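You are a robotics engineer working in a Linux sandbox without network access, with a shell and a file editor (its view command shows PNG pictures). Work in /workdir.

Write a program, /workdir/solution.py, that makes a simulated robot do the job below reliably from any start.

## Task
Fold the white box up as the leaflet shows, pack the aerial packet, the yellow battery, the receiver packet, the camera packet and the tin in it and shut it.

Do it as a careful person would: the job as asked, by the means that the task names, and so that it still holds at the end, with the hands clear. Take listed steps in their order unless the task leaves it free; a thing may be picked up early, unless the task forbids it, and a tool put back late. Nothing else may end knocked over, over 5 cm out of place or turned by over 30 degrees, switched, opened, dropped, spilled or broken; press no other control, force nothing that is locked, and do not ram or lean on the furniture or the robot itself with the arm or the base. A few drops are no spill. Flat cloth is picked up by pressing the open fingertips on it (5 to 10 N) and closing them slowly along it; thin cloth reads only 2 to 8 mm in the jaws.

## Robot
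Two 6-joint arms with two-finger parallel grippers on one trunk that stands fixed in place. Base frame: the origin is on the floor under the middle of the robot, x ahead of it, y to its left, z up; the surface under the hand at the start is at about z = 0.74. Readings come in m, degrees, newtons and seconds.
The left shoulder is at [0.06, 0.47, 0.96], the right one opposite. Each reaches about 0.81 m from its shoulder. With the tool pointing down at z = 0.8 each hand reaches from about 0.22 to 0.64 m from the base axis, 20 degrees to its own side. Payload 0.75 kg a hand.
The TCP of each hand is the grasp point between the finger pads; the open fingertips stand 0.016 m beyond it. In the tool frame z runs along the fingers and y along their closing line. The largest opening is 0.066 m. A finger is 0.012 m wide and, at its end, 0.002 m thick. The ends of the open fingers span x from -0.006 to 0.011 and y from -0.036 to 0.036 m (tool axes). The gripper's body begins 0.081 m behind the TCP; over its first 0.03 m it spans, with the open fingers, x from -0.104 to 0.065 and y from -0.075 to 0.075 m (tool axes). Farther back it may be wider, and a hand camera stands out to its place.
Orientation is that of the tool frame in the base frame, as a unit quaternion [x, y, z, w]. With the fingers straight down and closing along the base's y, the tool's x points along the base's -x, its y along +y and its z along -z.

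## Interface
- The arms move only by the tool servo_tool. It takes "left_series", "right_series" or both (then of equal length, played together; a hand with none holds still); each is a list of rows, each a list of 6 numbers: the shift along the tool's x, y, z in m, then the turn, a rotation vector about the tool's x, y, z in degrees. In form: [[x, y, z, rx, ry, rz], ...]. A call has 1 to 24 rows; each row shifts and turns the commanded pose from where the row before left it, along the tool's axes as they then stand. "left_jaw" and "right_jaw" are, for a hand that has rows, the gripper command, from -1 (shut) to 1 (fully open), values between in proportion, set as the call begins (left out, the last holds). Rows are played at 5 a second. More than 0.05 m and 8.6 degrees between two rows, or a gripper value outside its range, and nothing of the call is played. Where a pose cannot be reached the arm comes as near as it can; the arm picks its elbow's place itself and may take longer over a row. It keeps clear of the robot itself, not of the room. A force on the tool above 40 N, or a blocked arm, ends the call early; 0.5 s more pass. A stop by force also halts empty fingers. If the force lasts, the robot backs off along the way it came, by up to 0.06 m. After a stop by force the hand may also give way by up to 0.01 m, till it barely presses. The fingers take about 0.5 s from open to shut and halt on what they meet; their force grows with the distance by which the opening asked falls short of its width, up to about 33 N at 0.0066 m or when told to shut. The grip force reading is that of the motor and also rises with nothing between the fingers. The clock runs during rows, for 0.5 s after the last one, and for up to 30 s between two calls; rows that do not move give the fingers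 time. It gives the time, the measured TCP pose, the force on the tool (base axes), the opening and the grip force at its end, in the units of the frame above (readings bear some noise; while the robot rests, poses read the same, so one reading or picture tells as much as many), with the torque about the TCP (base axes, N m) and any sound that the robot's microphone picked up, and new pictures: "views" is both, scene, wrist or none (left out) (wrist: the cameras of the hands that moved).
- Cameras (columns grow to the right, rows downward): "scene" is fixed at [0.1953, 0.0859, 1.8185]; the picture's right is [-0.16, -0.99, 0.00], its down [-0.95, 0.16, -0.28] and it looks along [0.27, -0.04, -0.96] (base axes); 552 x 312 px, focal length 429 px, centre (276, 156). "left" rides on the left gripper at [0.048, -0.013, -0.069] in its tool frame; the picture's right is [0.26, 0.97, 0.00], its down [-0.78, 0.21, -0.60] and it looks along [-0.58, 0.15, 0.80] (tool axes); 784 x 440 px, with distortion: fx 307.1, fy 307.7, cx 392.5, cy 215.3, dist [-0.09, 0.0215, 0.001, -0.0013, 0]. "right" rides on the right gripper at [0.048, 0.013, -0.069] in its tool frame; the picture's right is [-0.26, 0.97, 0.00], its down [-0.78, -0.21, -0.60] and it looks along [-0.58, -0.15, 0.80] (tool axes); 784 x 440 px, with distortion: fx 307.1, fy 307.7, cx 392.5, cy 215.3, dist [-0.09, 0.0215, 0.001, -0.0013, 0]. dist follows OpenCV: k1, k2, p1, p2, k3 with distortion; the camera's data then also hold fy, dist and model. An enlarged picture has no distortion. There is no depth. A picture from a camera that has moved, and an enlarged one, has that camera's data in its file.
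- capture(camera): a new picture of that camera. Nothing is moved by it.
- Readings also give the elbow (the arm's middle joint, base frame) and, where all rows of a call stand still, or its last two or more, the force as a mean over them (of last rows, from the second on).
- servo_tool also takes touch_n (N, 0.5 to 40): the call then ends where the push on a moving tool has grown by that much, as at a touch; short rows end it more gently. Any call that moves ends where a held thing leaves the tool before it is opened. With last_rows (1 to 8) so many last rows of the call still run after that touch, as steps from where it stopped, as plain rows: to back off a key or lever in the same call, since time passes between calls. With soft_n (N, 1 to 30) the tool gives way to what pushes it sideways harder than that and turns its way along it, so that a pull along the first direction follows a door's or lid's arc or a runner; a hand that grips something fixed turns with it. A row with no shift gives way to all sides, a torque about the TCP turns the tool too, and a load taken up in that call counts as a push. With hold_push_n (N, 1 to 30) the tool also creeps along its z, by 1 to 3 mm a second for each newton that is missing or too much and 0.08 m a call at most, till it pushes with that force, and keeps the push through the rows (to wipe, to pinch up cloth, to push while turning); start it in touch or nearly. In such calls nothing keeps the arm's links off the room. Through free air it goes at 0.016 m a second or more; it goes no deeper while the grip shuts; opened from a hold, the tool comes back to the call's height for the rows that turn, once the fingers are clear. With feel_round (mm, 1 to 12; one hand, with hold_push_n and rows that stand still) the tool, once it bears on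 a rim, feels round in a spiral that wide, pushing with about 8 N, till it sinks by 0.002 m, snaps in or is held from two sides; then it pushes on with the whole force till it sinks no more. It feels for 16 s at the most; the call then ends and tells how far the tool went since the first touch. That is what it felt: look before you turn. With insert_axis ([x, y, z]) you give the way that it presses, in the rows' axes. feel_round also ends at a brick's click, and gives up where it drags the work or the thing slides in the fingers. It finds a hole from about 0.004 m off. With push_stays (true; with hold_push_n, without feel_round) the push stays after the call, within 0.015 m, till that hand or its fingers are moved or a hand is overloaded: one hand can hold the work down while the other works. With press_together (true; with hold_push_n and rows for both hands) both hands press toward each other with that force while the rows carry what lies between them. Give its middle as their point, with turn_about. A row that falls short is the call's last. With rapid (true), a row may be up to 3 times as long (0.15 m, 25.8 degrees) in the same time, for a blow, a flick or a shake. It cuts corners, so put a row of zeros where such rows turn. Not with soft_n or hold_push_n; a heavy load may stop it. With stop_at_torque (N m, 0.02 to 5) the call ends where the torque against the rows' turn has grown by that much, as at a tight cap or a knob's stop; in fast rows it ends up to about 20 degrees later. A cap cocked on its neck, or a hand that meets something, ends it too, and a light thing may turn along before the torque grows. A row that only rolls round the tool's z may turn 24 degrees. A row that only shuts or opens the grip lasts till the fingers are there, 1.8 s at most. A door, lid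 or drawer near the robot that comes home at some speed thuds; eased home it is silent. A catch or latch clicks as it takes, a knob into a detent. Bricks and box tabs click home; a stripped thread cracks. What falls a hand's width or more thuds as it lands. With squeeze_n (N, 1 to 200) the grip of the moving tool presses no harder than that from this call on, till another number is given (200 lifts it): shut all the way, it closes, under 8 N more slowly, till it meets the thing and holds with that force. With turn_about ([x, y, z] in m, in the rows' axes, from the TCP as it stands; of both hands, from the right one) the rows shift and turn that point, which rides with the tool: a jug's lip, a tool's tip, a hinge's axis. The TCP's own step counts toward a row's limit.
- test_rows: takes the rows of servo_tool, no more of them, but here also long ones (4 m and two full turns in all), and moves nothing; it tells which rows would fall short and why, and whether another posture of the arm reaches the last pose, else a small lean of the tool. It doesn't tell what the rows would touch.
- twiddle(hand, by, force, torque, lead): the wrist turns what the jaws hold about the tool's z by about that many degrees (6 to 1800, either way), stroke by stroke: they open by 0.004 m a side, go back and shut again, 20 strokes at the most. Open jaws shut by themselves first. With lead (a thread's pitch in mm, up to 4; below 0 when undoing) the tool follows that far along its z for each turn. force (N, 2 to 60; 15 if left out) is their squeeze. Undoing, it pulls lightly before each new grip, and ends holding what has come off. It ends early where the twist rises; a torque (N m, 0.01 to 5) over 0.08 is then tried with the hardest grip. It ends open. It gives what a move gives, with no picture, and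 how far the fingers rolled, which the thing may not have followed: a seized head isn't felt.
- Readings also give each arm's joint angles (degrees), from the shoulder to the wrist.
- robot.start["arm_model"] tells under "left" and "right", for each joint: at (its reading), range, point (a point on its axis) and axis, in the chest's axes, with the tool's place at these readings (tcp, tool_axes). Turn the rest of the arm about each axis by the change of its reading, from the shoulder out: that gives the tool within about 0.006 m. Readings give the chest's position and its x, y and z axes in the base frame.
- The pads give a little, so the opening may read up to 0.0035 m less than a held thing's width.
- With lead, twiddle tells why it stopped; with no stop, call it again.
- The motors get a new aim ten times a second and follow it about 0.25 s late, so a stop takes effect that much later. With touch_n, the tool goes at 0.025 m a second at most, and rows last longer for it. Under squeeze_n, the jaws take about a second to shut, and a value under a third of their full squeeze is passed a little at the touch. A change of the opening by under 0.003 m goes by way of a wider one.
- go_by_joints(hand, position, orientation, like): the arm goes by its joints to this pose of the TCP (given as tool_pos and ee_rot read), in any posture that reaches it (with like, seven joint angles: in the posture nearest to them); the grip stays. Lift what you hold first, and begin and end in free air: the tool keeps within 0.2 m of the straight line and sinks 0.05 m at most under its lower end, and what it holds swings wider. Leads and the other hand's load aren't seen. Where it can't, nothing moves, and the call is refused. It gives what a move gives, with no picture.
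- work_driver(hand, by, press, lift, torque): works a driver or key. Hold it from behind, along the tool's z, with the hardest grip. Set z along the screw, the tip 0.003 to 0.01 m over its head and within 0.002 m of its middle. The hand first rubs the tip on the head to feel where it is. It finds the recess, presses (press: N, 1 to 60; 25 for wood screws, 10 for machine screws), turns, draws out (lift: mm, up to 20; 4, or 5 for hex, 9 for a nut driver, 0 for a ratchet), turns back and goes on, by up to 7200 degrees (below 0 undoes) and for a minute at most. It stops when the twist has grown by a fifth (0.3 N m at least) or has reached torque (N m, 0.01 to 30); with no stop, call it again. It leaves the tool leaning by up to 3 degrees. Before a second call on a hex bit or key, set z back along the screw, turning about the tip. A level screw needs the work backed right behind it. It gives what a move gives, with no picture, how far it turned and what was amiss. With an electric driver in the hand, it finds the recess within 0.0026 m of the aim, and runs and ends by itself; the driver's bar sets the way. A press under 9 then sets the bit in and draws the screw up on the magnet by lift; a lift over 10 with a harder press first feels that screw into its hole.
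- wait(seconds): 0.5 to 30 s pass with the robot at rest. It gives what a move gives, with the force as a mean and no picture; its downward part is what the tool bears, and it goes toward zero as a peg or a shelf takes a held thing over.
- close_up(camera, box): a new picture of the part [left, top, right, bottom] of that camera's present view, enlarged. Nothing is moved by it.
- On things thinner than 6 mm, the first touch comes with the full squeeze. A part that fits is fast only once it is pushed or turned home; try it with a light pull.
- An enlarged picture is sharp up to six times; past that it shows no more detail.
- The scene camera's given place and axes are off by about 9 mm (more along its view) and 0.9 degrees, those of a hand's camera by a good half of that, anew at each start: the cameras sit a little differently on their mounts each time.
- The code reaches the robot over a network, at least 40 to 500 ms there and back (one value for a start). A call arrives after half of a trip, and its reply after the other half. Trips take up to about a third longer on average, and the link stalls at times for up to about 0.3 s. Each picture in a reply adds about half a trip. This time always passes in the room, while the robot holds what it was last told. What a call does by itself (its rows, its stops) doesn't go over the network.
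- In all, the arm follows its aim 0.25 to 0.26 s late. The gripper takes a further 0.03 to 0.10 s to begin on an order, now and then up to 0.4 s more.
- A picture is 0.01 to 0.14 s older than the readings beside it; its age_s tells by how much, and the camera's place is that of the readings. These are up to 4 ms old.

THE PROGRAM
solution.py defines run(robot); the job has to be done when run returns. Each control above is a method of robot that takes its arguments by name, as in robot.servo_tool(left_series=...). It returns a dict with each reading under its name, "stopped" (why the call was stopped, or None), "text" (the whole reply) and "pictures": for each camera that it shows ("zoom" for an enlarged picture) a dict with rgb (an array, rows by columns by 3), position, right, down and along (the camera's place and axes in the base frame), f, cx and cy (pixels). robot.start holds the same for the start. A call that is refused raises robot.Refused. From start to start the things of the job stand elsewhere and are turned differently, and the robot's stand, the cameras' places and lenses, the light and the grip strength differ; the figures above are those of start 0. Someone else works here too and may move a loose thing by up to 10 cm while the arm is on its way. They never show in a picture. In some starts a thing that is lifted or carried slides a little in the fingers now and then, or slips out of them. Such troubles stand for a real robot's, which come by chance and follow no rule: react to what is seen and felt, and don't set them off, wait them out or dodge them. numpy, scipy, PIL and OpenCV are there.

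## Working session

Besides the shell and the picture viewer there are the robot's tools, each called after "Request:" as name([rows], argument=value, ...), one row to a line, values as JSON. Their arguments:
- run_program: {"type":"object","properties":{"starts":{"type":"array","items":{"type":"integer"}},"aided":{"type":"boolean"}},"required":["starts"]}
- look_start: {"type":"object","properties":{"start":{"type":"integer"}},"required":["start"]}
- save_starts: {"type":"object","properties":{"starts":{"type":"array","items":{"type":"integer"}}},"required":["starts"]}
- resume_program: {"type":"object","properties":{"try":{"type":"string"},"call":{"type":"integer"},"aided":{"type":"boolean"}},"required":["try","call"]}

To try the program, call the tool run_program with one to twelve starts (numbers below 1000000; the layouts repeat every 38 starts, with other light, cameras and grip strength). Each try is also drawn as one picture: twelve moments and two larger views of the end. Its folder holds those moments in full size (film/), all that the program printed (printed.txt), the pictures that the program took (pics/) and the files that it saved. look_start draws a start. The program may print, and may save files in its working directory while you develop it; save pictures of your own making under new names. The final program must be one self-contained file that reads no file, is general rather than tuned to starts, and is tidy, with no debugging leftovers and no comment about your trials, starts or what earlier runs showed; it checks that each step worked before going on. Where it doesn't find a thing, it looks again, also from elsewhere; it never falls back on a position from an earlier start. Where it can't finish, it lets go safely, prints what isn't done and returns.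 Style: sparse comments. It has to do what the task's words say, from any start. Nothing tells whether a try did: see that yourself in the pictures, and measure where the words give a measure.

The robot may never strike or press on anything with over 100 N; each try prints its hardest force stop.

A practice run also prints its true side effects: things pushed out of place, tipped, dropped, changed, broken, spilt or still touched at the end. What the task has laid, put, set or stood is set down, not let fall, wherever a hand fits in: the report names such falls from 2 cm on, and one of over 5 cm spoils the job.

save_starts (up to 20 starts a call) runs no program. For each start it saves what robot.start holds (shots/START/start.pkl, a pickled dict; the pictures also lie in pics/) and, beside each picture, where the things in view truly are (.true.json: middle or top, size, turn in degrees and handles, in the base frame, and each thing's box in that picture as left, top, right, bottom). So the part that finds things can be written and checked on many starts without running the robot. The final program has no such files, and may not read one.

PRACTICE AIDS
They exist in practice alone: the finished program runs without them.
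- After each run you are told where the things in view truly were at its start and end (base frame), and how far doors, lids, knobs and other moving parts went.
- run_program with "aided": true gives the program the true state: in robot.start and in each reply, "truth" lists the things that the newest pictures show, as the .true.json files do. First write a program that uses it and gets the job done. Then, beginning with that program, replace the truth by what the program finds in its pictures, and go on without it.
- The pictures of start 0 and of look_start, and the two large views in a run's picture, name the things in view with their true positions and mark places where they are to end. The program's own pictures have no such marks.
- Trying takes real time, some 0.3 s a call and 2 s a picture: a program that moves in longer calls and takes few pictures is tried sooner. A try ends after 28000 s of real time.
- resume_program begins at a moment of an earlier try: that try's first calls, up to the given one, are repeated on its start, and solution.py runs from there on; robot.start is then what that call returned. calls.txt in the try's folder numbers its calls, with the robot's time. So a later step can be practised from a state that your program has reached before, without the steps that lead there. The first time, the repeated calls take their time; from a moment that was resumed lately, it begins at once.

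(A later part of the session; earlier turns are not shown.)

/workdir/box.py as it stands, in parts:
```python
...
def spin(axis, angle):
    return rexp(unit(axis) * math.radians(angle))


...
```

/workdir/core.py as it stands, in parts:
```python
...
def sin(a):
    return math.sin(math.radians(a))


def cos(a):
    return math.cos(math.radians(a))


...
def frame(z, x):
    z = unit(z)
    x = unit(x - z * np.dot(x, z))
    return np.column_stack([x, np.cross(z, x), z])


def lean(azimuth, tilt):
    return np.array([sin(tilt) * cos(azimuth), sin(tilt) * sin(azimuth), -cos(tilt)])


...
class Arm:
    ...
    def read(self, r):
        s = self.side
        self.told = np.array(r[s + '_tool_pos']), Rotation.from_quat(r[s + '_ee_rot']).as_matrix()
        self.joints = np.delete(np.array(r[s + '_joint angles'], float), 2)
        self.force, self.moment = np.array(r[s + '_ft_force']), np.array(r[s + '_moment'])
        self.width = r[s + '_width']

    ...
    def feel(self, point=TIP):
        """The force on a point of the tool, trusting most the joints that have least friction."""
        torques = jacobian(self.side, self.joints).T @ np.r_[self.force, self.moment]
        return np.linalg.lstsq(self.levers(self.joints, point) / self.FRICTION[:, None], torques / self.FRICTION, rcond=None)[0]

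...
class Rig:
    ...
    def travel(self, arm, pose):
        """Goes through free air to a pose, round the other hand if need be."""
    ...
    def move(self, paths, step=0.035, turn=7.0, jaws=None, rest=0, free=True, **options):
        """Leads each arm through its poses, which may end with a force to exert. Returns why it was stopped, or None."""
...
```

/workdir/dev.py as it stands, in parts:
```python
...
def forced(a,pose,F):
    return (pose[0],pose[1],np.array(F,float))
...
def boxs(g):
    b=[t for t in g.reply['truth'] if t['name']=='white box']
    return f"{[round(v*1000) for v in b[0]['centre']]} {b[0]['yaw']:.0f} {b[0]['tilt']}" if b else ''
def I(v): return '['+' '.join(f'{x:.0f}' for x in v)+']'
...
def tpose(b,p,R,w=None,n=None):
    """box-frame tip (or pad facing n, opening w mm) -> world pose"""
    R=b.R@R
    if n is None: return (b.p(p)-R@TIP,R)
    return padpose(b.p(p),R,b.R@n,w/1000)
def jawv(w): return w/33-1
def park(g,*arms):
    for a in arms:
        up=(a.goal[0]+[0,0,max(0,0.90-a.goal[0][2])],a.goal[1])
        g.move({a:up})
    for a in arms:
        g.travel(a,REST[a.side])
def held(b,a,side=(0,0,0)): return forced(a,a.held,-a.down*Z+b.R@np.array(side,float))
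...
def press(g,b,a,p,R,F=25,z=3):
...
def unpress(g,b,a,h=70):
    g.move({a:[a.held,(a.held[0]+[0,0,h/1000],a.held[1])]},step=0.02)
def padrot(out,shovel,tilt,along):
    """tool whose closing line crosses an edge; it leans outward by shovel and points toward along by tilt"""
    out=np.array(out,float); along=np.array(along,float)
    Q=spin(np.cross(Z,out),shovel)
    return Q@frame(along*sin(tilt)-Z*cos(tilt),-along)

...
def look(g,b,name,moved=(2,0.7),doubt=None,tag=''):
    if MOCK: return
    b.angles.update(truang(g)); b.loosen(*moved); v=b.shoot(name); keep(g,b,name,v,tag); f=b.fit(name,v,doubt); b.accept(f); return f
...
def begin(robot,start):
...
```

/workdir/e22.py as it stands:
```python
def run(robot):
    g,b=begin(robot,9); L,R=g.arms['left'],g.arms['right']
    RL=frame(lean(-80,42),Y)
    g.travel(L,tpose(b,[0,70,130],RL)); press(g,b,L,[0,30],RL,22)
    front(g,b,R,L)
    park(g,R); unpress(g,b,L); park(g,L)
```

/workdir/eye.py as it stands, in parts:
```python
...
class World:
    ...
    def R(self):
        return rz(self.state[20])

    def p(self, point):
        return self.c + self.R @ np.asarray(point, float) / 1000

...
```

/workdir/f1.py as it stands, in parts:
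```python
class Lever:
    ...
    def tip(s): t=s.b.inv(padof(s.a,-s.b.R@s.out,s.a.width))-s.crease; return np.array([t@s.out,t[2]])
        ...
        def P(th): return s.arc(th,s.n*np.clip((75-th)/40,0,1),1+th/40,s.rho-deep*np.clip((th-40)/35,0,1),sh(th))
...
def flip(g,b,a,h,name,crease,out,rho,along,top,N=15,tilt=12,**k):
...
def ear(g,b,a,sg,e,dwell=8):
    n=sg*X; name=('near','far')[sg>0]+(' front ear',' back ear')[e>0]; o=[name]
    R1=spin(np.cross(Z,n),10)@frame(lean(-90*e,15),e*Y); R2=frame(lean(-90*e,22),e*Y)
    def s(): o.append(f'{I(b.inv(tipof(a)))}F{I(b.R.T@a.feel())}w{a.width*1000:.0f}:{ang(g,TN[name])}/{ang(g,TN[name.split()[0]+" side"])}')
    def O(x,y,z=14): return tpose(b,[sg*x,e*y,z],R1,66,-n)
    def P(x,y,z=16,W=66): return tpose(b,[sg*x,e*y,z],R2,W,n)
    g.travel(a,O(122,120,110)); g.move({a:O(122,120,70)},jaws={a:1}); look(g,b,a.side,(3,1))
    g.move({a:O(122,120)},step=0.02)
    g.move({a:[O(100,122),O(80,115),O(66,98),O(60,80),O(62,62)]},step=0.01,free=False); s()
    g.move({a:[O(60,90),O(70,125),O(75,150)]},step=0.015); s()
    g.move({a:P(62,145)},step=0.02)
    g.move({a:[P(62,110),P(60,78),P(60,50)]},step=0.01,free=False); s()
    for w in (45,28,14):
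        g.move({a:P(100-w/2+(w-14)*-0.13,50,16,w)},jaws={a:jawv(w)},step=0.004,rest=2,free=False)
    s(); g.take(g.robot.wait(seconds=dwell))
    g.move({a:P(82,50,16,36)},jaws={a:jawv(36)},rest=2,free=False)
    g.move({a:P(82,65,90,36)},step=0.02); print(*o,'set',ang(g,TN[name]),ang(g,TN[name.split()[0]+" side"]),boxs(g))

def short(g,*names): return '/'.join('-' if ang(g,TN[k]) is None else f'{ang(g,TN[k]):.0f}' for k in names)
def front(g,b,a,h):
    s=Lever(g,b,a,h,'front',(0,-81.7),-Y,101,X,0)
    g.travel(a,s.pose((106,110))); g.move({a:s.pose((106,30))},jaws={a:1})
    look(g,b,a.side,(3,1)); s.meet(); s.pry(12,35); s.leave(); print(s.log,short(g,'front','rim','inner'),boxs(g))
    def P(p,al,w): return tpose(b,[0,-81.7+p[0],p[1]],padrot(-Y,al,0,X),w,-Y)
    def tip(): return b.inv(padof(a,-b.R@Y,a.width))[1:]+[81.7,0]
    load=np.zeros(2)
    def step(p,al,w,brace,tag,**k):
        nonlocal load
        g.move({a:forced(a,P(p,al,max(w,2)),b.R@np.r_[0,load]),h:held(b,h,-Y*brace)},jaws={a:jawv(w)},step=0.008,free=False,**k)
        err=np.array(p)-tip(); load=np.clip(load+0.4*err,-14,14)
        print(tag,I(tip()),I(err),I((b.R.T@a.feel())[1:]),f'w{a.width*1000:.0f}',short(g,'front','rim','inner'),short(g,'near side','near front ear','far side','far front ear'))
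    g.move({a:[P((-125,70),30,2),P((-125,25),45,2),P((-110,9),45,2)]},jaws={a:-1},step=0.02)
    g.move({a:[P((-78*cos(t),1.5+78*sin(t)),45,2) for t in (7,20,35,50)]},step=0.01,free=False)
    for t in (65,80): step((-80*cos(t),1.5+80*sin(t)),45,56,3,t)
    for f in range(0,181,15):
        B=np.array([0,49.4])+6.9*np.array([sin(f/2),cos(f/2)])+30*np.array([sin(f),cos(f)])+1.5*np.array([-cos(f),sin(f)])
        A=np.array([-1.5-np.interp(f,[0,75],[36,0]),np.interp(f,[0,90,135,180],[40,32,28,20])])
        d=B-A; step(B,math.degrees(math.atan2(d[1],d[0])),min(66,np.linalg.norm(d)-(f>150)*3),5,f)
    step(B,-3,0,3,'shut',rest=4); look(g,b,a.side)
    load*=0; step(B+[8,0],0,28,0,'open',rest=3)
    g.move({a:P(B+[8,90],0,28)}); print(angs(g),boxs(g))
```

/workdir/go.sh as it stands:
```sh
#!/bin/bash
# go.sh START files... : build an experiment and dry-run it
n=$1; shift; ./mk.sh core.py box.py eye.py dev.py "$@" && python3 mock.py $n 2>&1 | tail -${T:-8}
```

```bash
cd /workdir
tail -1 runs/038_start9/calls.txt; python3 - <<'E'
s=open('f1.py').read()
s=s.replace("    def P(p,al,w): return tpose(b,[0,-81.7+p[0]","    roll(g,b,a,h,True)\ndef roll(g,b,a,h,low):\n    def P(p,al,w): return tpose(b,[0,-81.7+p[0]")
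s=s.replace("""    g.move({a:[P((-125,70),30,2),P((-125,25),45,2),P((-110,9),45,2)]},jaws={a:-1},step=0.02)
    g.move({a:[P((-78*cos(t),1.5+78*sin(t)),45,2) for t in (7,20,35,50)]},step=0.01,free=False)
""","""    if low:
        g.move({a:[P((-125,70),30,2),P((-125,25),45,2),P((-110,9),45,2)]},jaws={a:-1},step=0.02)
        g.move({a:[P((-78*cos(t),1.5+78*sin(t)),45,2) for t in (7,20,35,50)]},step=0.01,free=False)
    else:
        g.travel(a,P((-70,130),30,2)); look(g,b,a.side,(3,1)); g.move({a:P((-60,70),45,2)},jaws={a:-1})
""")
s=s.replace("6.9*np.array([sin(f/2),cos(f/2)])+30*","6.9*np.array([sin(min(90,.8*f)),cos(min(90,.8*f))])+32*")
s=s.replace("load=np.clip(load+0.4*err,-14,14)","load=np.clip(load+0.4*err,-10,10)")
s=s.replace("        print(tag,I(tip())","        if str(tag) not in '65 80 0 15 30 45'.split(): print(tag,I(tip())")
s=s.replace("        d=B-A; step(","        if np.linalg.norm(a.force)>28 and f<165: break\n        d=B-A; step(")
open('f1.py','w').write(s)
E
sed -i 's/front(g,b,R,L)/roll(g,b,R,L,False)/' e22.py; T=8 ./go.sh 9 f1.py e22.py
```

```text
214 318.8 s go_by_joints
  call 18 right ['hands 8']
  call 19 left ['hands 8']
  call 19 right ['hands 2']
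  call 20 left ['hands 2']
  call 20 right ['hands 2']
  call 21 left ['hands 2']
  call 21 right ['hands 4']
mock ok: calls 29 time 44 pictures 0
```

```bash
cd /workdir && sed -i 's/\[0,30\]/[0,45]/' e22.py; T=8 ./go.sh 9 f1.py e22.py
```

```text
mock ok: calls 29 time 44 pictures 0
```

Request:
resume_program(try="038_start9", call=214, aided=true)

```text
start 9: the program ran to its end; ended at 358 s after 28 calls; force stops 2, the hardest at 44 N; side effects: none; picture: runs/039_start9/film.png
truly, at the start (base frame, m): white box middle [0.406, -0.065, 0.741], turned -5.0 degrees; aerial packet middle [0.555, 0.364, 0.751], turned 133.0 degrees; white box inside top [0.407, -0.064, 0.743], turned -5.0 degrees; yellow battery middle [0.314, -0.41, 0.75], turned 108.0 degrees; receiver packet middle [0.301, 0.372, 0.75], turned -95.0 degrees; camera packet middle [0.367, 0.508, 0.751], turned -70.0 degrees; tin middle [0.48, -0.374, 0.751], turned -159.0 degrees; white box lid flap middle [0.432, 0.236, 0.741], turned to 0.0 degrees (shut 90.0, open 0.0); white box lid middle [0.424, 0.14, 0.741], turned to 0.0 degrees (shut 90.0, open 0.0); white box left lid wing middle [0.309, 0.153, 0.741], turned to 0.0 degrees (shut 90.0, open 0.0); white box right lid wing middle [0.539, 0.134, 0.741], turned to 0.0 degrees (shut 90.0, open 0.0); white box left front ear middle [0.272, -0.162, 0.741], turned to -0.0 degrees (shut 90.0, open 0.0); white box back wall middle [0.415, 0.04, 0.741], turned to -0.0 degrees (shut 90.0, open 0.0); white box front wall middle [0.397, -0.171, 0.741], turned to -0.0 degrees (shut 90.0, open 0.0); white box wall top middle [0.395, -0.198, 0.741], turned to -0.0 degrees (shut 90.0, open 0.0); white box left side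 middle [0.281, -0.055, 0.741], turned to 0.0 degrees (shut 90.0, open 0.0)
truly, at the end (base frame, m): white box middle [0.371, -0.204, 0.742], turned -3.0 degrees; aerial packet middle [0.555, 0.364, 0.751], turned 133.0 degrees; white box inside top [0.371, -0.202, 0.743], turned -3.0 degrees; yellow battery middle [0.314, -0.41, 0.75], turned 108.0 degrees; receiver packet middle [0.301, 0.372, 0.75], turned -95.0 degrees; camera packet middle [0.367, 0.508, 0.751], turned -70.0 degrees; tin middle [0.48, -0.374, 0.751], turned -159.0 degrees; white box inner wall middle [0.365, -0.316, 0.804], turned to 0.1 degrees (shut 90.0, open 0.0); white box wall top middle [0.365, -0.32, 0.778], turned to 54.7 degrees (shut 90.0, open 0.0); white box left front ear middle [0.29, -0.274, 0.771], turned to 96.3 degrees (shut 90.0, open 0.0); white box front wall middle [0.366, -0.303, 0.758], turned to 42.9 degrees (shut 90.0, open 0.0); white box right front ear middle [0.444, -0.283, 0.77], turned to 96.2 degrees (shut 90.0, open 0.0); white box left side middle [0.265, -0.198, 0.765], turned to 78.9 degrees (shut 90.0, open 0.0); white box right side middle [0.477, -0.21, 0.765], turned to 80.0 degrees (shut 90.0, open 0.0); white box lid flap middle [0.388, 0.097, 0.761], turned to 1.3 degrees (shut 90.0, open 0.0); white box back wall middle [0.377, -0.098, 0.742], turned to -0.3 degrees (shut 90.0, open 0.0)
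truly, parts that move: white box lid flap turns from 90 (shut) to 0 (open) degrees: 0 at the start, 0 to 1.3 on the way, 1.3 at the end; white box lid turns from 90 (shut) to 0 (open) degrees: 0 at the start, -0.2 to 25.5 on the way, 6.7 at the end; white box left lid wing turns from 90 (shut) to 0 (open) degrees: 0 at the start, 0 to 0.6 on the way, 0.6 at the end; white box right lid wing turns from 90 (shut) to 0 (open) degrees: 0 at the start, 0 to 0.6 on the way, 0.6 at the end; white box left front ear turns from 90 (shut) to 0 (open) degrees: -0 at the start, -0 to 130.8 on the way, 96.3 at the end; white box back wall turns from 90 (shut) to 0 (open) degrees: -0 at the start, -0.3 to 2.7 on the way, -0.3 at the end; white box front wall turns from 90 (shut) to 0 (open) degrees: -0 at the start, -0 to 97.5 on the way, 42.9 at the end; white box wall top turns from 90 (shut) to 0 (open) degrees: -0 at the start, -0 to 98.1 on the way, 54.7 at the end
press z=7.3 12:[3 -4 17][3 -4 15] 16:[5 -5 21][4 -4 21]
60 [36 77] [-3 -6] [-10 10] w57 80/48/1 82/100/83/100
75 [40 74] [-4 -11] [-17 19] w57 83/49/1 82/100/83/100
shut [52 39] [-13 14] [-6 0] w52 91/78/9 87/112/87/109
open [51 41] [-4 12] [2 -2] w52 90/78/7 86/109/86/106
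!! 349.1 stopped in row 4 (right hand): the arm was blocked; the commanded pose is now the measured
inner_wall=8 wall_top=80 front_wall=82 back_wall=2 F_front_ear=97 N_front_ear=99 N_side=84 F_side=85 lid=6 [406, -69, 759] -6 8
!! 352.4 stopped (right hand): the held thing left the tool; the commanded pose is now the measured
```

```bash
cd /workdir; python3 - <<'E'
s=open('f1.py').read()
i=s.index("    for t in (65,80): step"); j=s.index("    step(B,-3,0,3,'shut'")
s=s[:i]+'''    for t in (65,80,95): step((-76*cos(t),1.5+76*sin(t)),45,56,3,t)
    for f in range(45,181,15):
        r=np.interp(f,[45,90],[26,29]); rim=min(90,.8*f)
        B=np.array([0,49.4])+6.9*np.array([sin(rim),cos(rim)])+r*np.array([sin(f),cos(f)])+1.5*np.array([-cos(f),sin(f)])
        A=np.array([-2.5-np.interp(f,[45,90],[16,0]),np.interp(f,[45,90,135,180],[38,30,27,21])])
        d=B-A; step(B,math.degrees(math.atan2(d[1],d[0])),min(66,np.linalg.norm(d)-(f>150)*3),5,f)
        if np.linalg.norm(a.force)>30: g.move({a:P(tip()+[0,60],30,50)},jaws={a:jawv(50)}); return
'''+s[j:]
s=s.replace("'65 80 0 15 30 45'","'65 80'")
open('f1.py','w').write(s)
E
T=8 ./go.sh 9 f1.py e22.py
```

```text
mock ok: calls 27 time 41 pictures 0
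```

Request:
resume_program(try="038_start9", call=214, aided=true)

```text
start 9: the program ran to its end; ended at 361 s after 34 calls; force stops 0; side effects: none; picture: runs/040_start9/film.png
truly, at the start (base frame, m): white box middle [0.406, -0.065, 0.741], turned -5.0 degrees; aerial packet middle [0.555, 0.364, 0.751], turned 133.0 degrees; white box inside top [0.407, -0.064, 0.743], turned -5.0 degrees; yellow battery middle [0.314, -0.41, 0.75], turned 108.0 degrees; receiver packet middle [0.301, 0.372, 0.75], turned -95.0 degrees; camera packet middle [0.367, 0.508, 0.751], turned -70.0 degrees; tin middle [0.48, -0.374, 0.751], turned -159.0 degrees; white box lid flap middle [0.432, 0.236, 0.741], turned to 0.0 degrees (shut 90.0, open 0.0); white box lid middle [0.424, 0.14, 0.741], turned to 0.0 degrees (shut 90.0, open 0.0); white box left lid wing middle [0.309, 0.153, 0.741], turned to 0.0 degrees (shut 90.0, open 0.0); white box right lid wing middle [0.539, 0.134, 0.741], turned to 0.0 degrees (shut 90.0, open 0.0); white box left front ear middle [0.272, -0.162, 0.741], turned to -0.0 degrees (shut 90.0, open 0.0); white box back wall middle [0.415, 0.04, 0.741], turned to -0.0 degrees (shut 90.0, open 0.0); white box front wall middle [0.397, -0.171, 0.741], turned to -0.0 degrees (shut 90.0, open 0.0); white box wall top middle [0.395, -0.198, 0.741], turned to -0.0 degrees (shut 90.0, open 0.0); white box left side middle [0.281, -0.055, 0.741], turned to 0.0 degrees (shut 90.0, open 0.0)
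truly, at the end (base frame, m): white box middle [0.407, -0.066, 0.741], turned -4.0 degrees; aerial packet middle [0.555, 0.364, 0.751], turned 133.0 degrees; white box inside top [0.407, -0.064, 0.743], turned -4.0 degrees; yellow battery middle [0.314, -0.41, 0.75], turned 108.0 degrees; receiver packet middle [0.301, 0.372, 0.75], turned -95.0 degrees; camera packet middle [0.367, 0.508, 0.751], turned -70.0 degrees; tin middle [0.48, -0.374, 0.751], turned -159.0 degrees; white box inner wall middle [0.401, -0.153, 0.8], turned to 37.1 degrees (shut 90.0, open 0.0); white box wall top middle [0.399, -0.174, 0.784], turned to 55.0 degrees (shut 90.0, open 0.0); white box front wall middle [0.4, -0.161, 0.761], turned to 54.8 degrees (shut 90.0, open 0.0); white box lid flap middle [0.429, 0.235, 0.742], turned to 0.0 degrees (shut 90.0, open 0.0); white box left front ear middle [0.326, -0.139, 0.769], turned to 89.0 degrees (shut 90.0, open 0.0); white box right front ear middle [0.476, -0.15, 0.769], turned to 88.9 degrees (shut 90.0, open 0.0); white box left lid wing middle [0.307, 0.151, 0.742], turned to 0.0 degrees (shut 90.0, open 0.0); white box lid middle [0.422, 0.14, 0.742], turned to -0.0 degrees (shut 90.0, open 0.0); white box left side middle [0.303, -0.058, 0.765], turned to 81.9 degrees (shut 90.0, open 0.0)
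truly, parts that move: white box lid flap turns from 90 (shut) to 0 (open) degrees: 0 at the start, 0 to 0 on the way, 0 at the end; white box lid turns from 90 (shut) to 0 (open) degrees: 0 at the start, -0.2 to 0 on the way, -0 at the end; white box left lid wing turns from 90 (shut) to 0 (open) degrees: 0 at the start, 0 to 0 on the way, 0 at the end; white box right lid wing turns from 90 (shut) to 0 (open) degrees: 0 at the start, 0 to 0 on the way, 0 at the end; white box left front ear turns from 90 (shut) to 0 (open) degrees: -0 at the start, -0 to 112 on the way, 89 at the end; white box back wall turns from 90 (shut) to 0 (open) degrees: -0 at the start, -0 to 0.2 on the way, 0 at the end; white box front wall turns from 90 (shut) to 0 (open) degrees: -0 at the start, -0 to 91.3 on the way, 54.8 at the end; white box wall top turns from 90 (shut) to 0 (open) degrees: -0 at the start, -0 to 93.5 on the way, 55 at the end
press z=7.5 12:[2 -5 16][2 -4 17] 16:[3 -6 21][2 -5 21]
95 [7 77] [-1 0] [-3 2] w56 72/56/2 82/100/83/100
45 [22 76] [-0 -2] [-3 3] w54 79/60/2 82/100/83/100
60 [28 70] [0 -1] [-4 4] w53 80/68/2 82/100/83/100
75 [33 64] [-1 -2] [-4 4] w50 84/74/3 82/100/83/100
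90 [37 57] [-1 -4] [-4 8] w45 90/76/5 84/109/85/107
105 [36 49] [-0 -5] [-4 10] w41 91/84/8 89/112/89/110
120 [34 46] [-2 -10] [-6 18] w36 91/87/10 92/112/91/110
135 [34 45] [-6 -15] [-5 25] w35 91/86/13 92/112/92/110
150 [34 45] [-11 -20] [-1 26] w34 91/84/18 92/110/92/109
165 [33 44] [-17 -22] [9 27] w34 91/82/21 92/110/92/109
180 [22 44] [-13 -24] [11 27] w23 90/67/52 92/104/92/103
shut [9 39] [-1 -19] [-0 29] w12 89/91/70 89/90/91/90
open [20 24] [-3 -4] [5 1] w28 88/94/60 90/90/90/90
inner_wall=37 wall_top=55 front_wall=55 N_side=82 N_back_ear=-1 F_side=84 F_front_ear=89 N_front_ear=89 [407, -66, 741] -4 0
```

```bash
cd /workdir; tail -1 runs/040_start9/calls.txt; python3 - <<'E'
s=open('f1.py').read()
s=s.replace("r=np.interp(f,[45,90],[26,29])","r=np.interp(f,[45,90,180],[26,35,33])")
s=s.replace("A=np.array([-2.5-np.interp(f,[45,90],[16,0]),np.interp(f,[45,90,135,180],[38,30,27,21])])","A=np.array([-2.0,np.interp(f,[45,90,135,180],[42,32,25,17])])")
s=s.replace("'65 80'","'65 80 95'")
open('f1.py','w').write(s)
E
T=8 ./go.sh 9 f1.py e22.py
```

```text
248 361.1 s go_by_joints
mock ok: calls 27 time 43 pictures 0
```

Request:
resume_program(try="040_start9", call=248, aided=true)

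```text
start 9: the program ran to its end; ended at 392 s after 24 calls; force stops 0; side effects: none; picture: runs/041_start9/film.png
truly, at the start (base frame, m): white box middle [0.406, -0.065, 0.741], turned -5.0 degrees; aerial packet middle [0.555, 0.364, 0.751], turned 133.0 degrees; white box inside top [0.407, -0.064, 0.743], turned -5.0 degrees; yellow battery middle [0.314, -0.41, 0.75], turned 108.0 degrees; receiver packet middle [0.301, 0.372, 0.75], turned -95.0 degrees; camera packet middle [0.367, 0.508, 0.751], turned -70.0 degrees; tin middle [0.48, -0.374, 0.751], turned -159.0 degrees; white box lid flap middle [0.432, 0.236, 0.741], turned to 0.0 degrees (shut 90.0, open 0.0); white box lid middle [0.424, 0.14, 0.741], turned to 0.0 degrees (shut 90.0, open 0.0); white box left lid wing middle [0.309, 0.153, 0.741], turned to 0.0 degrees (shut 90.0, open 0.0); white box right lid wing middle [0.539, 0.134, 0.741], turned to 0.0 degrees (shut 90.0, open 0.0); white box left front ear middle [0.272, -0.162, 0.741], turned to -0.0 degrees (shut 90.0, open 0.0); white box back wall middle [0.415, 0.04, 0.741], turned to -0.0 degrees (shut 90.0, open 0.0); white box front wall middle [0.397, -0.171, 0.741], turned to -0.0 degrees (shut 90.0, open 0.0); white box wall top middle [0.395, -0.198, 0.741], turned to -0.0 degrees (shut 90.0, open 0.0); white box left side middle [0.281, -0.055, 0.741], turned to 0.0 degrees (shut 90.0, open 0.0)
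truly, at the end (base frame, m): white box middle [0.408, -0.065, 0.742], turned -4.0 degrees; aerial packet middle [0.555, 0.364, 0.751], turned 133.0 degrees; white box inside top [0.408, -0.064, 0.743], turned -4.0 degrees; yellow battery middle [0.314, -0.41, 0.75], turned 108.0 degrees; receiver packet middle [0.301, 0.372, 0.75], turned -95.0 degrees; camera packet middle [0.367, 0.508, 0.751], turned -70.0 degrees; tin middle [0.48, -0.374, 0.751], turned -159.0 degrees; white box inner wall middle [0.402, -0.154, 0.802], turned to 36.0 degrees (shut 90.0, open 0.0); white box wall top middle [0.4, -0.173, 0.784], turned to 50.7 degrees (shut 90.0, open 0.0); white box front wall middle [0.401, -0.161, 0.761], turned to 54.8 degrees (shut 90.0, open 0.0); white box lid flap middle [0.429, 0.236, 0.742], turned to 0.0 degrees (shut 90.0, open 0.0); white box left front ear middle [0.327, -0.133, 0.769], turned to 100.2 degrees (shut 90.0, open 0.0); white box left lid wing middle [0.307, 0.152, 0.742], turned to 0.0 degrees (shut 90.0, open 0.0); white box right front ear middle [0.479, -0.144, 0.769], turned to 100.0 degrees (shut 90.0, open 0.0); white box lid middle [0.422, 0.14, 0.741], turned to 0.0 degrees (shut 90.0, open 0.0); white box left side middle [0.303, -0.058, 0.765], turned to 81.9 degrees (shut 90.0, open 0.0)
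truly, parts that move: white box lid flap turns from 90 (shut) to 0 (open) degrees: 0 at the start, 0 to 0 on the way, 0 at the end; white box lid turns from 90 (shut) to 0 (open) degrees: 0 at the start, -0.2 to 0 on the way, 0 at the end; white box left lid wing turns from 90 (shut) to 0 (open) degrees: 0 at the start, 0 to 0 on the way, 0 at the end; white box right lid wing turns from 90 (shut) to 0 (open) degrees: 0 at the start, 0 to 0 on the way, 0 at the end; white box left front ear turns from 90 (shut) to 0 (open) degrees: -0 at the start, -0 to 112 on the way, 100.2 at the end; white box back wall turns from 90 (shut) to 0 (open) degrees: -0 at the start, -0 to 0.2 on the way, -0 at the end; white box front wall turns from 90 (shut) to 0 (open) degrees: -0 at the start, -0 to 91.9 on the way, 54.8 at the end; white box wall top turns from 90 (shut) to 0 (open) degrees: -0 at the start, -0 to 93.5 on the way, 50.7 at the end
press z=7.2 12:[6 -8 15][6 -8 14] 17:[5 -8 21][5 -9 20]
45 [24 83] [-3 -9] [-7 13] w39 92/51/36 82/104/83/107
60 [32 81] [-2 -11] [-4 13] w43 92/51/36 82/105/83/106
75 [39 77] [-2 -15] [-4 18] w46 92/51/36 82/104/83/101
90 [44 70] [-2 -17] [-8 29] w47 92/51/36 82/104/83/106
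```

```bash
cd /workdir && python3 - <<'E'
s=open('f1.py').read()
i=s.index("    load=np.zeros(2)"); j=s.index("    if low:")
s=s[:i]+'''    load=np.zeros(2)
    def step(p,al,w,brace,tag,tries=3,**k):
        nonlocal load
        for i in range(tries):
            g.move({a:forced(a,P(p,al,max(w,2)),b.R@np.r_[0,load]),h:held(b,h,-Y*brace)},jaws={a:jawv(w)},step=0.008,free=False,**k)
            err=np.array(p)-tip(); load=np.clip(load+0.6*err,-16,16)
            if np.linalg.norm(err)<4 or np.linalg.norm(a.force)>28: break
        if str(tag) not in '65 80 95'.split(): print(tag,i,I(tip()),I(err),I((b.R.T@a.feel())[1:]),f'w{a.width*1000:.0f}',short(g,'front','rim','inner'),short(g,'near side','near front ear','far side','far front ear'))
'''+s[j:]
s=s.replace("r=np.interp(f,[45,90,180],[26,35,33])","r=np.interp(f,[45,90,135,170],[26,38,38,33])")
s=s.replace("A=np.array([-2.0,np.interp(f,[45,90,135,180],[42,32,25,17])])","A=np.array([np.interp(f,[45,60],[-9,-2.5]),np.interp(f,[45,90,135,180],[34,28,20,17])])")
s=s.replace("'shut',rest=4","'shut',1,rest=4").replace("'open',rest=3","'open',1,rest=3")
open('f1.py','w').write(s)
E
T=8 ./go.sh 9 f1.py e22.py
```

```text
mock ok: calls 34 time 50 pictures 0
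```

Request:
resume_program(try="038_start9", call=214, aided=true)

```text
start 9: the program ran to its end; ended at 370 s after 40 calls; force stops 0; side effects: none; picture: runs/042_start9/film.png
truly, at the start (base frame, m): white box middle [0.406, -0.065, 0.741], turned -5.0 degrees; aerial packet middle [0.555, 0.364, 0.751], turned 133.0 degrees; white box inside top [0.407, -0.064, 0.743], turned -5.0 degrees; yellow battery middle [0.314, -0.41, 0.75], turned 108.0 degrees; receiver packet middle [0.301, 0.372, 0.75], turned -95.0 degrees; camera packet middle [0.367, 0.508, 0.751], turned -70.0 degrees; tin middle [0.48, -0.374, 0.751], turned -159.0 degrees; white box lid flap middle [0.432, 0.236, 0.741], turned to 0.0 degrees (shut 90.0, open 0.0); white box lid middle [0.424, 0.14, 0.741], turned to 0.0 degrees (shut 90.0, open 0.0); white box left lid wing middle [0.309, 0.153, 0.741], turned to 0.0 degrees (shut 90.0, open 0.0); white box right lid wing middle [0.539, 0.134, 0.741], turned to 0.0 degrees (shut 90.0, open 0.0); white box left front ear middle [0.272, -0.162, 0.741], turned to -0.0 degrees (shut 90.0, open 0.0); white box back wall middle [0.415, 0.04, 0.741], turned to -0.0 degrees (shut 90.0, open 0.0); white box front wall middle [0.397, -0.171, 0.741], turned to -0.0 degrees (shut 90.0, open 0.0); white box wall top middle [0.395, -0.198, 0.741], turned to -0.0 degrees (shut 90.0, open 0.0); white box left side middle [0.281, -0.055, 0.741], turned to 0.0 degrees (shut 90.0, open 0.0)
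truly, at the end (base frame, m): white box middle [0.403, -0.072, 0.741], turned -2.0 degrees; aerial packet middle [0.555, 0.364, 0.751], turned 133.0 degrees; white box inside top [0.404, -0.07, 0.743], turned -2.0 degrees; yellow battery middle [0.314, -0.41, 0.75], turned 108.0 degrees; receiver packet middle [0.301, 0.372, 0.75], turned -95.0 degrees; camera packet middle [0.367, 0.508, 0.751], turned -70.0 degrees; tin middle [0.48, -0.374, 0.751], turned -159.0 degrees; white box inner wall middle [0.4, -0.158, 0.8], turned to 36.6 degrees (shut 90.0, open 0.0); white box wall top middle [0.399, -0.179, 0.784], turned to 56.3 degrees (shut 90.0, open 0.0); white box front wall middle [0.399, -0.167, 0.761], turned to 54.8 degrees (shut 90.0, open 0.0); white box left front ear middle [0.324, -0.147, 0.769], turned to 89.2 degrees (shut 90.0, open 0.0); white box lid flap middle [0.417, 0.23, 0.742], turned to 0.0 degrees (shut 90.0, open 0.0); white box right front ear middle [0.475, -0.153, 0.769], turned to 89.2 degrees (shut 90.0, open 0.0); white box left lid wing middle [0.297, 0.143, 0.742], turned to 0.0 degrees (shut 90.0, open 0.0); white box lid middle [0.412, 0.135, 0.741], turned to -0.0 degrees (shut 90.0, open 0.0); white box left side middle [0.299, -0.067, 0.765], turned to 81.9 degrees (shut 90.0, open 0.0)
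truly, parts that move: white box lid flap turns from 90 (shut) to 0 (open) degrees: 0 at the start, 0 to 0 on the way, 0 at the end; white box lid turns from 90 (shut) to 0 (open) degrees: 0 at the start, -0.2 to 0 on the way, -0 at the end; white box left lid wing turns from 90 (shut) to 0 (open) degrees: 0 at the start, 0 to 0 on the way, 0 at the end; white box right lid wing turns from 90 (shut) to 0 (open) degrees: 0 at the start, 0 to 0 on the way, 0 at the end; white box left front ear turns from 90 (shut) to 0 (open) degrees: -0 at the start, -0 to 106.3 on the way, 89.2 at the end; white box back wall turns from 90 (shut) to 0 (open) degrees: -0 at the start, -0 to 0.5 on the way, 0 at the end; white box front wall turns from 90 (shut) to 0 (open) degrees: -0 at the start, -0 to 91.4 on the way, 54.8 at the end; white box wall top turns from 90 (shut) to 0 (open) degrees: -0 at the start, -0 to 97.6 on the way, 56.3 at the end
press z=6.9 12:[3 -4 16][3 -4 15] 16:[4 -4 21][4 -4 21]
45 0 [20 75] [2 -1] [-2 2] w50 78/61/2 82/100/83/100
60 0 [29 70] [1 -0] [-4 -1] w50 86/62/2 82/100/83/100
75 0 [39 65] [-0 -2] [-3 1] w52 90/68/3 82/103/84/101
90 1 [46 55] [-1 -2] [-3 7] w53 91/69/15 85/106/85/103
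105 0 [44 42] [-0 -0] [-4 9] w50 88/91/13 92/102/91/100
120 2 [42 35] [-1 -3] [2 17] w45 88/83/33 92/100/92/99
135 2 [36 16] [-2 8] [-4 1] w38 89/96/44 90/91/90/91
150 0 [28 19] [-2 0] [-7 -2] w29 89/96/50 90/91/90/91
165 0 [20 18] [-3 -1] [-6 -0] w21 90/96/61 90/91/90/91
180 2 [13 18] [-5 -2] [22 8] w21 89/96/64 90/90/90/90
shut 0 [12 19] [-3 -2] [15 3] w21 89/94/66 90/90/90/90
open 0 [20 20] [-3 -3] [5 -1] w29 88/93/56 90/90/90/90
inner_wall=37 wall_top=56 front_wall=55 N_back_ear=-1 N_side=82 F_front_ear=89 F_side=84 N_front_ear=89 [402, -72, 741] -3 0
```

```bash
cd /workdir; ls runs/042_start9/pics; tail -1 runs/042_start9/calls.txt; python3 - <<'E'
import cv2,glob
f=sorted(glob.glob('runs/042_start9/pics/*right.png'))
im=cv2.imread(f[-1]); cv2.imwrite('v/a.png',cv2.resize(im,None,fx=1.5,fy=1.5,interpolation=cv2.INTER_CUBIC))
E
```

```text
260_right.json
260_right.png
286_right.json
286_right.png
254 369.8 s go_by_joints
```

View /workdir/v/a.png

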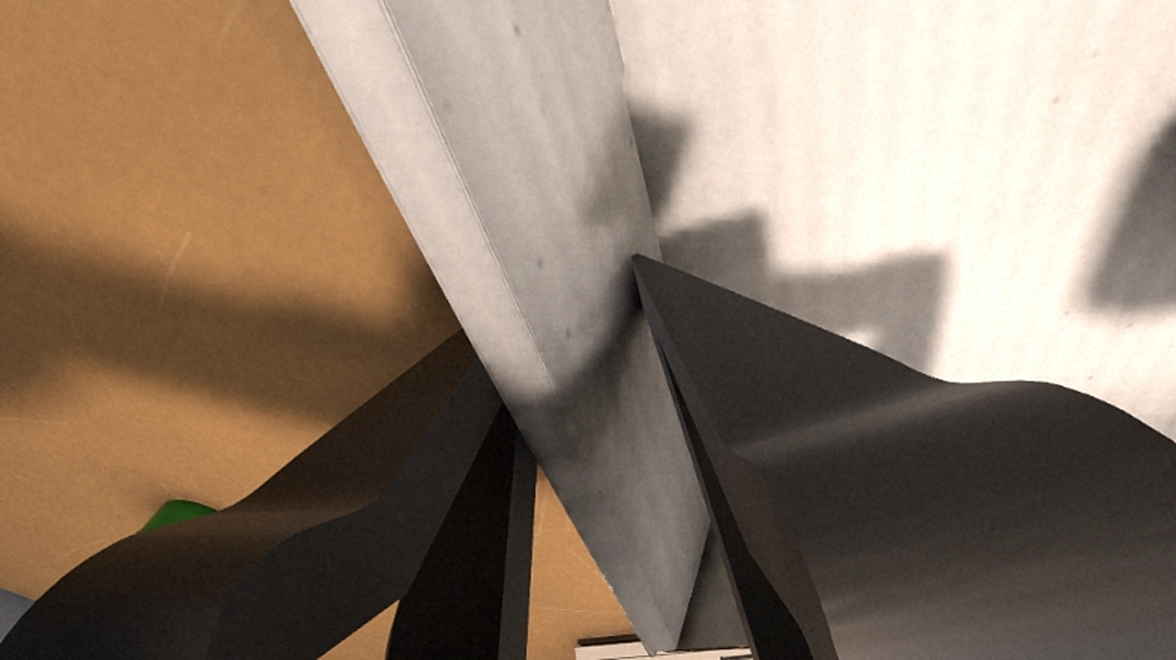

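```bash
cd /workdir && python3 - <<'E'
s=open('f1.py').read()
s=s.replace("for f in range(45,181,15):","for f in range(45,151,15):")
s=s.replace("[26,38,38,33])","[26,38,39,40])").replace("[34,28,20,17])])","[34,28,20,10])])")
i=s.index("    step(B,-3,0,3,'shut'"); j=s.index("    g.move({a:P(B+[8,90]")
s=s[:i]+'''    def pinch(z,al,w,tag):
        g.move({a:forced(a,P((-1.5+a.width*1000,z),al,a.width*1000),b.R@np.r_[0,1,0]),h:held(b,h)},jaws={a:jawv(w)},step=0.004,turn=3,free=False,rest=3)
        print(tag,I(tip()),I((b.R.T@a.feel())[1:]),f'w{a.width*1000:.0f}',short(g,'front','rim','inner'),boxs(g))
    pinch(9,0,24,'a'); pinch(9,0,0,'b')
    for z,al in ((9,-8),(9,4),(9,-8),(9,4),(14,0),(20,0)): pinch(z,al,0,(z,al))
    B=tip(); load*=0; step(B+[8,0],0,28,0,'open',1,rest=3)
'''+s[j:]
s=s.replace("'65 80 95'","'65 80 95 45 60 75'")
open('f1.py','w').write(s)
E
T=8 ./go.sh 9 f1.py e22.py
```

```text
mock ok: calls 38 time 62 pictures 0
```

Request:
resume_program(try="038_start9", call=214, aided=true)

```text
start 9: the program ran to its end; ended at 377 s after 42 calls; force stops 0; side effects: none; picture: runs/043_start9/film.png
truly, at the start (base frame, m): white box middle [0.406, -0.065, 0.741], turned -5.0 degrees; aerial packet middle [0.555, 0.364, 0.751], turned 133.0 degrees; white box inside top [0.407, -0.064, 0.743], turned -5.0 degrees; yellow battery middle [0.314, -0.41, 0.75], turned 108.0 degrees; receiver packet middle [0.301, 0.372, 0.75], turned -95.0 degrees; camera packet middle [0.367, 0.508, 0.751], turned -70.0 degrees; tin middle [0.48, -0.374, 0.751], turned -159.0 degrees; white box lid flap middle [0.432, 0.236, 0.741], turned to 0.0 degrees (shut 90.0, open 0.0); white box lid middle [0.424, 0.14, 0.741], turned to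 0.0 degrees (shut 90.0, open 0.0); white box left lid wing middle [0.309, 0.153, 0.741], turned to 0.0 degrees (shut 90.0, open 0.0); white box right lid wing middle [0.539, 0.134, 0.741], turned to 0.0 degrees (shut 90.0, open 0.0); white box left front ear middle [0.272, -0.162, 0.741], turned to -0.0 degrees (shut 90.0, open 0.0); white box back wall middle [0.415, 0.04, 0.741], turned to -0.0 degrees (shut 90.0, open 0.0); white box front wall middle [0.397, -0.171, 0.741], turned to -0.0 degrees (shut 90.0, open 0.0); white box wall top middle [0.395, -0.198, 0.741], turned to -0.0 degrees (shut 90.0, open 0.0); white box left side middle [0.281, -0.055, 0.741], turned to 0.0 degrees (shut 90.0, open 0.0)
truly, at the end (base frame, m): white box middle [0.408, -0.062, 0.741], turned -3.0 degrees; aerial packet middle [0.555, 0.364, 0.751], turned 133.0 degrees; white box inside top [0.408, -0.06, 0.743], turned -3.0 degrees; yellow battery middle [0.314, -0.41, 0.75], turned 108.0 degrees; receiver packet middle [0.301, 0.372, 0.75], turned -95.0 degrees; camera packet middle [0.367, 0.508, 0.751], turned -70.0 degrees; tin middle [0.48, -0.374, 0.751], turned -159.0 degrees; white box wall top middle [0.403, -0.14, 0.79], turned to 78.9 degrees (shut 90.0, open 0.0); white box lid flap middle [0.426, 0.24, 0.741], turned to 0.0 degrees (shut 90.0, open 0.0); white box front wall middle [0.403, -0.144, 0.766], turned to 89.5 degrees (shut 90.0, open 0.0); white box left front ear middle [0.331, -0.136, 0.766], turned to 89.6 degrees (shut 90.0, open 0.0); white box inner wall middle [0.404, -0.136, 0.767], turned to 100.0 degrees (shut 90.0, open 0.0); white box left lid wing middle [0.305, 0.154, 0.742], turned to 0.0 degrees (shut 90.0, open 0.0); white box right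 front ear middle [0.476, -0.144, 0.766], turned to 89.6 degrees (shut 90.0, open 0.0); white box lid middle [0.42, 0.144, 0.742], turned to -0.1 degrees (shut 90.0, open 0.0); white box left side middle [0.306, -0.056, 0.766], turned to 88.8 degrees (shut 90.0, open 0.0)
truly, parts that move: white box lid flap turns from 90 (shut) to 0 (open) degrees: 0 at the start, 0 to 0 on the way, 0 at the end; white box lid turns from 90 (shut) to 0 (open) degrees: 0 at the start, -0.1 to 0 on the way, -0.1 at the end; white box left lid wing turns from 90 (shut) to 0 (open) degrees: 0 at the start, 0 to 0 on the way, 0 at the end; white box right lid wing turns from 90 (shut) to 0 (open) degrees: 0 at the start, 0 to 0 on the way, 0 at the end; white box left front ear turns from 90 (shut) to 0 (open) degrees: -0 at the start, -0 to 108.7 on the way, 89.6 at the end; white box back wall turns from 90 (shut) to 0 (open) degrees: -0 at the start, -0 to 1.9 on the way, 0 at the end; white box front wall turns from 90 (shut) to 0 (open) degrees: -0 at the start, -0 to 91.3 on the way, 89.5 at the end; white box wall top turns from 90 (shut) to 0 (open) degrees: -0 at the start, -0 to 97.4 on the way, 78.9 at the end
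press z=6.9 12:[3 -3 18][2 -2 18] 15:[4 -4 19][3 -3 20] 17:[3 -4 20][3 -4 20]
90 0 [44 57] [0 -4] [-5 6] w53 91/72/9 85/107/85/104
105 1 [44 45] [0 -3] [-4 12] w49 91/85/12 91/109/90/106
120 2 [42 40] [-1 -8] [-4 25] w44 91/84/22 92/106/92/104
135 2 [38 13] [-2 10] [-3 1] w39 88/96/44 90/90/90/90
!! 350.1 stopped in row 2 (right hand): the held thing left the tool; the commanded pose is now the
150 0 [31 15] [-3 1] [1 2] w32 89/97/51 90/90/90/90
!! 351.1 stopped in row 3 (right hand): the held thing left the tool; the commanded pose is now the
a [26 15] [1 1] w27 89/97/59 [409, -65, 741] -4 0
b [19 15] [-5 15] w15 90/72/98 [410, -62, 741] -3 0
(9, -8) [17 16] [-5 -1] w13 91/69/104 [410, -61, 742] -3 0
(9, 4) [14 16] [1 -5] w9 90/67/112 [410, -61, 741] -3 0
>> heard: click, click
(9, -8) [13 17] [-3 -2] w9 90/80/101 [410, -61, 743] -3 1
(9, 4) [14 16] [6 -12] w9 90/79/102 [410, -61, 741] -3 0
(14, 0) [13 18] [-3 -6] w8 90/79/101 [410, -61, 743] -3 1
(20, 0) [12 20] [3 -13] w8 90/79/101 [409, -62, 744] -3 2
open 0 [23 27] [-3 -7] [-3 -2] w28 90/79/100 89/90/89/90
wall_top=79 inner_wall=100 front_wall=90 N_side=89 N_back_ear=-1 F_side=89 F_front_ear=90 N_front_ear=90 [408, -61, 741] -3 0
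```

```bash
cd /workdir
tail -1 runs/043_start9/calls.txt; cat >> f1.py <<'E'
def gripfront(g,b,a):
    RR=padrot(-Y,0,0,X); g.travel(a,tpose(b,[0,-78.3,110],RR)); g.move({a:tpose(b,[0,-78.3,80],RR)},jaws={a:0}); look(g,b,a.side,(3,1))
    g.move({a:tpose(b,[0,-78.3,22],RR)},step=0.02); g.move({a:a.goal},jaws={a:-1},rest=4); a.held=a.goal; a.down=0
def ungrip(g,b,a):
    g.move({a:a.held},jaws={a:0},rest=3); g.move({a:(a.held[0]+0.09*Z,a.held[1])})
E
cat > e23.py <<'E'
def run(robot):
    g,b=begin(robot,9); L,R=g.arms['left'],g.arms['right']
    gripfront(g,b,R)
    for sg in (1,-1): ear(g,b,L,sg,1,0)
    park(g,L); ungrip(g,b,R); park(g,R)
    RR=frame(lean(65,45),-Y)
    g.travel(R,tpose(b,[0,180,130],RR)); press(g,b,R,[0,200],RR,25)
    for sg,name in ((-1,'near wing'),(1,'far wing')):
        flip(g,b,L,R,name,(sg*97.1,245),sg*X,40.3,-Y,150,tilt=(12,35)[sg>0],dwell=5,deep=10)
    park(g,L); unpress(g,b,R); park(g,R)
E
T=12 ./go.sh 9 f1.py e23.py
```

```text
256 376.7 s go_by_joints
  File "solution.py", line 860, in run
    for sg in (1,-1): ear(g,b,L,sg,1,0)
                      ~~~^^^^^^^^^^^^^^
  File "solution.py", line 804, in ear
    g.travel(a,O(122,120,110)); g.move({a:O(122,120,70)},jaws={a:1}); look(g,b,a.side,(3,1))
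    ~~~~~~~~^^^^^^^^^^^^^^^^^^
  File "solution.py", line 269, in travel
    self.jump(arm, stop)
    ~~~~~~~~~^^^^^^^^^^^
  File "solution.py", line 246, in jump
    raise Trouble('a pose is out of reach')
<run_path>.Trouble: a pose is out of reach
```

```bash
cd /workdir && python3 - <<'E'
s=open('f1.py').read()
s=s.replace("R1=spin(np.cross(Z,n),10)@frame(lean(-90*e,15),e*Y); R2=frame(lean(-90*e,22),e*Y)","t=(20,38)[sg>0]; R1=spin(np.cross(Z,n),6)@frame(lean(-90*e,t),e*Y); R2=frame(lean(-90*e,t),e*Y)")
s=s.replace("O(122,120,110)","O(122,120,90)").replace("O(66,98),O(60,80),O(62,62)]","O(66,98),O(60,76)]").replace("P(60,78),P(60,50)]","P(60,78),P(60,52)]")
open('f1.py','w').write(s)
E
T=12 ./go.sh 9 f1.py e23.py
```

```text
  call 60 right ['table']
  call 61 right ['table']
  call 62 right ['table']
  call 63 right ['table']
  call 64 right ['table']
  call 65 right ['table']
  call 66 right ['table']
  call 67 right ['table']
  call 68 right ['table']
  call 70 right ['table']
  call 73 right ['table']
mock ok: calls 76 time 140 pictures 0
```

```bash
cd /workdir && sed -i 's/lean(65,45)/lean(65,42)/' e23.py; T=2 ./go.sh 9 f1.py e23.py
```

```text
  call 70 right ['table']
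mock ok: calls 76 time 141 pictures 0
```

Request:
resume_program(try="043_start9", call=256, aided=true)

```text
start 9: the program crashed; ended at 403 s after 19 calls; force stops 0; side effects: spares box front is still touched; spares box inner is still touched; spares box right back ear is still touched; picture: runs/044_start9/film.png
truly, at the start (base frame, m): white box middle [0.406, -0.065, 0.741], turned -5.0 degrees; aerial packet middle [0.555, 0.364, 0.751], turned 133.0 degrees; white box inside top [0.407, -0.064, 0.743], turned -5.0 degrees; yellow battery middle [0.314, -0.41, 0.75], turned 108.0 degrees; receiver packet middle [0.301, 0.372, 0.75], turned -95.0 degrees; camera packet middle [0.367, 0.508, 0.751], turned -70.0 degrees; tin middle [0.48, -0.374, 0.751], turned -159.0 degrees; white box lid flap middle [0.432, 0.236, 0.741], turned to 0.0 degrees (shut 90.0, open 0.0); white box lid middle [0.424, 0.14, 0.741], turned to 0.0 degrees (shut 90.0, open 0.0); white box left lid wing middle [0.309, 0.153, 0.741], turned to 0.0 degrees (shut 90.0, open 0.0); white box right lid wing middle [0.539, 0.134, 0.741], turned to 0.0 degrees (shut 90.0, open 0.0); white box left front ear middle [0.272, -0.162, 0.741], turned to -0.0 degrees (shut 90.0, open 0.0); white box back wall middle [0.415, 0.04, 0.741], turned to -0.0 degrees (shut 90.0, open 0.0); white box front wall middle [0.397, -0.171, 0.741], turned to -0.0 degrees (shut 90.0, open 0.0); white box wall top middle [0.395, -0.198, 0.741], turned to -0.0 degrees (shut 90.0, open 0.0); white box left side middle [0.281, -0.055, 0.741], turned to 0.0 degrees (shut 90.0, open 0.0)
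truly, at the end (base frame, m): white box middle [0.411, -0.065, 0.744], turned -4.0 degrees; aerial packet middle [0.555, 0.364, 0.751], turned 133.0 degrees; white box inside top [0.411, -0.063, 0.746], turned -4.0 degrees; yellow battery middle [0.314, -0.41, 0.75], turned 108.0 degrees; camera packet middle [0.367, 0.508, 0.751], turned -70.0 degrees; tin middle [0.48, -0.374, 0.751], turned -159.0 degrees; white box right back ear middle [0.51, -0.019, 0.769], turned to 167.9 degrees (shut 90.0, open 0.0); white box inner wall middle [0.406, -0.14, 0.77], turned to 101.1 degrees (shut 90.0, open 0.0); white box front wall middle [0.405, -0.146, 0.768], turned to 89.6 degrees (shut 90.0, open 0.0); white box wall top middle [0.406, -0.143, 0.793], turned to 79.4 degrees (shut 90.0, open 0.0); white box right side middle [0.513, -0.071, 0.769], turned to 88.7 degrees (shut 90.0, open 0.0); white box right front ear middle [0.478, -0.148, 0.769], turned to 89.6 degrees (shut 90.0, open 0.0); white box left front ear middle [0.333, -0.138, 0.768], turned to 89.6 degrees (shut 90.0, open 0.0); white box back wall middle [0.418, 0.041, 0.744], turned to -0.5 degrees (shut 90.0, open 0.0); white box left side middle [0.309, -0.058, 0.768], turned to 88.7 degrees (shut 90.0, open 0.0); white box right lid wing middle [0.54, 0.137, 0.744], turned to 0.0 degrees (shut 90.0, open 0.0)
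truly, parts that move: white box lid flap turns from 90 (shut) to 0 (open) degrees: 0 at the start, 0 to 0 on the way, 0 at the end; white box lid turns from 90 (shut) to 0 (open) degrees: 0 at the start, -0.1 to 0.1 on the way, 0.1 at the end; white box left lid wing turns from 90 (shut) to 0 (open) degrees: 0 at the start, 0 to 0 on the way, 0 at the end; white box right lid wing turns from 90 (shut) to 0 (open) degrees: 0 at the start, 0 to 0 on the way, 0 at the end; white box left front ear turns from 90 (shut) to 0 (open) degrees: -0 at the start, -0 to 108.7 on the way, 89.6 at the end; white box back wall turns from 90 (shut) to 0 (open) degrees: -0 at the start, -0.5 to 1.9 on the way, -0.5 at the end; white box front wall turns from 90 (shut) to 0 (open) degrees: -0 at the start, -0 to 91.3 on the way, 89.6 at the end; white box wall top turns from 90 (shut) to 0 (open) degrees: -0 at the start, -0 to 97.4 on the way, 79.4 at the end
Traceback (most recent call last):
  File "solution.py", line 860, in run
    for sg in (1,-1): ear(g,b,L,sg,1,0)
                      ~~~^^^^^^^^^^^^^^
  File "solution.py", line 812, in ear
    s(); g.take(g.robot.wait(seconds=dwell))
                ~~~~~~~~~~~~^^^^^^^^^^^^^^^
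Refused: 0 is not a number from 0.5 to 30
```

```bash
cd /workdir && sed -i 's/s(); g.take(g.robot.wait(seconds=dwell))/s(); dwell and g.take(g.robot.wait(seconds=dwell))/; s/a.held=a.goal; a.down=0/a.held=a.goal; a.down=6; brace(g,b,a,(0,0,0))/' f1.py; T=1 ./go.sh 9 f1.py e23.py
```

```text
mock ok: calls 75 time 142 pictures 0
```

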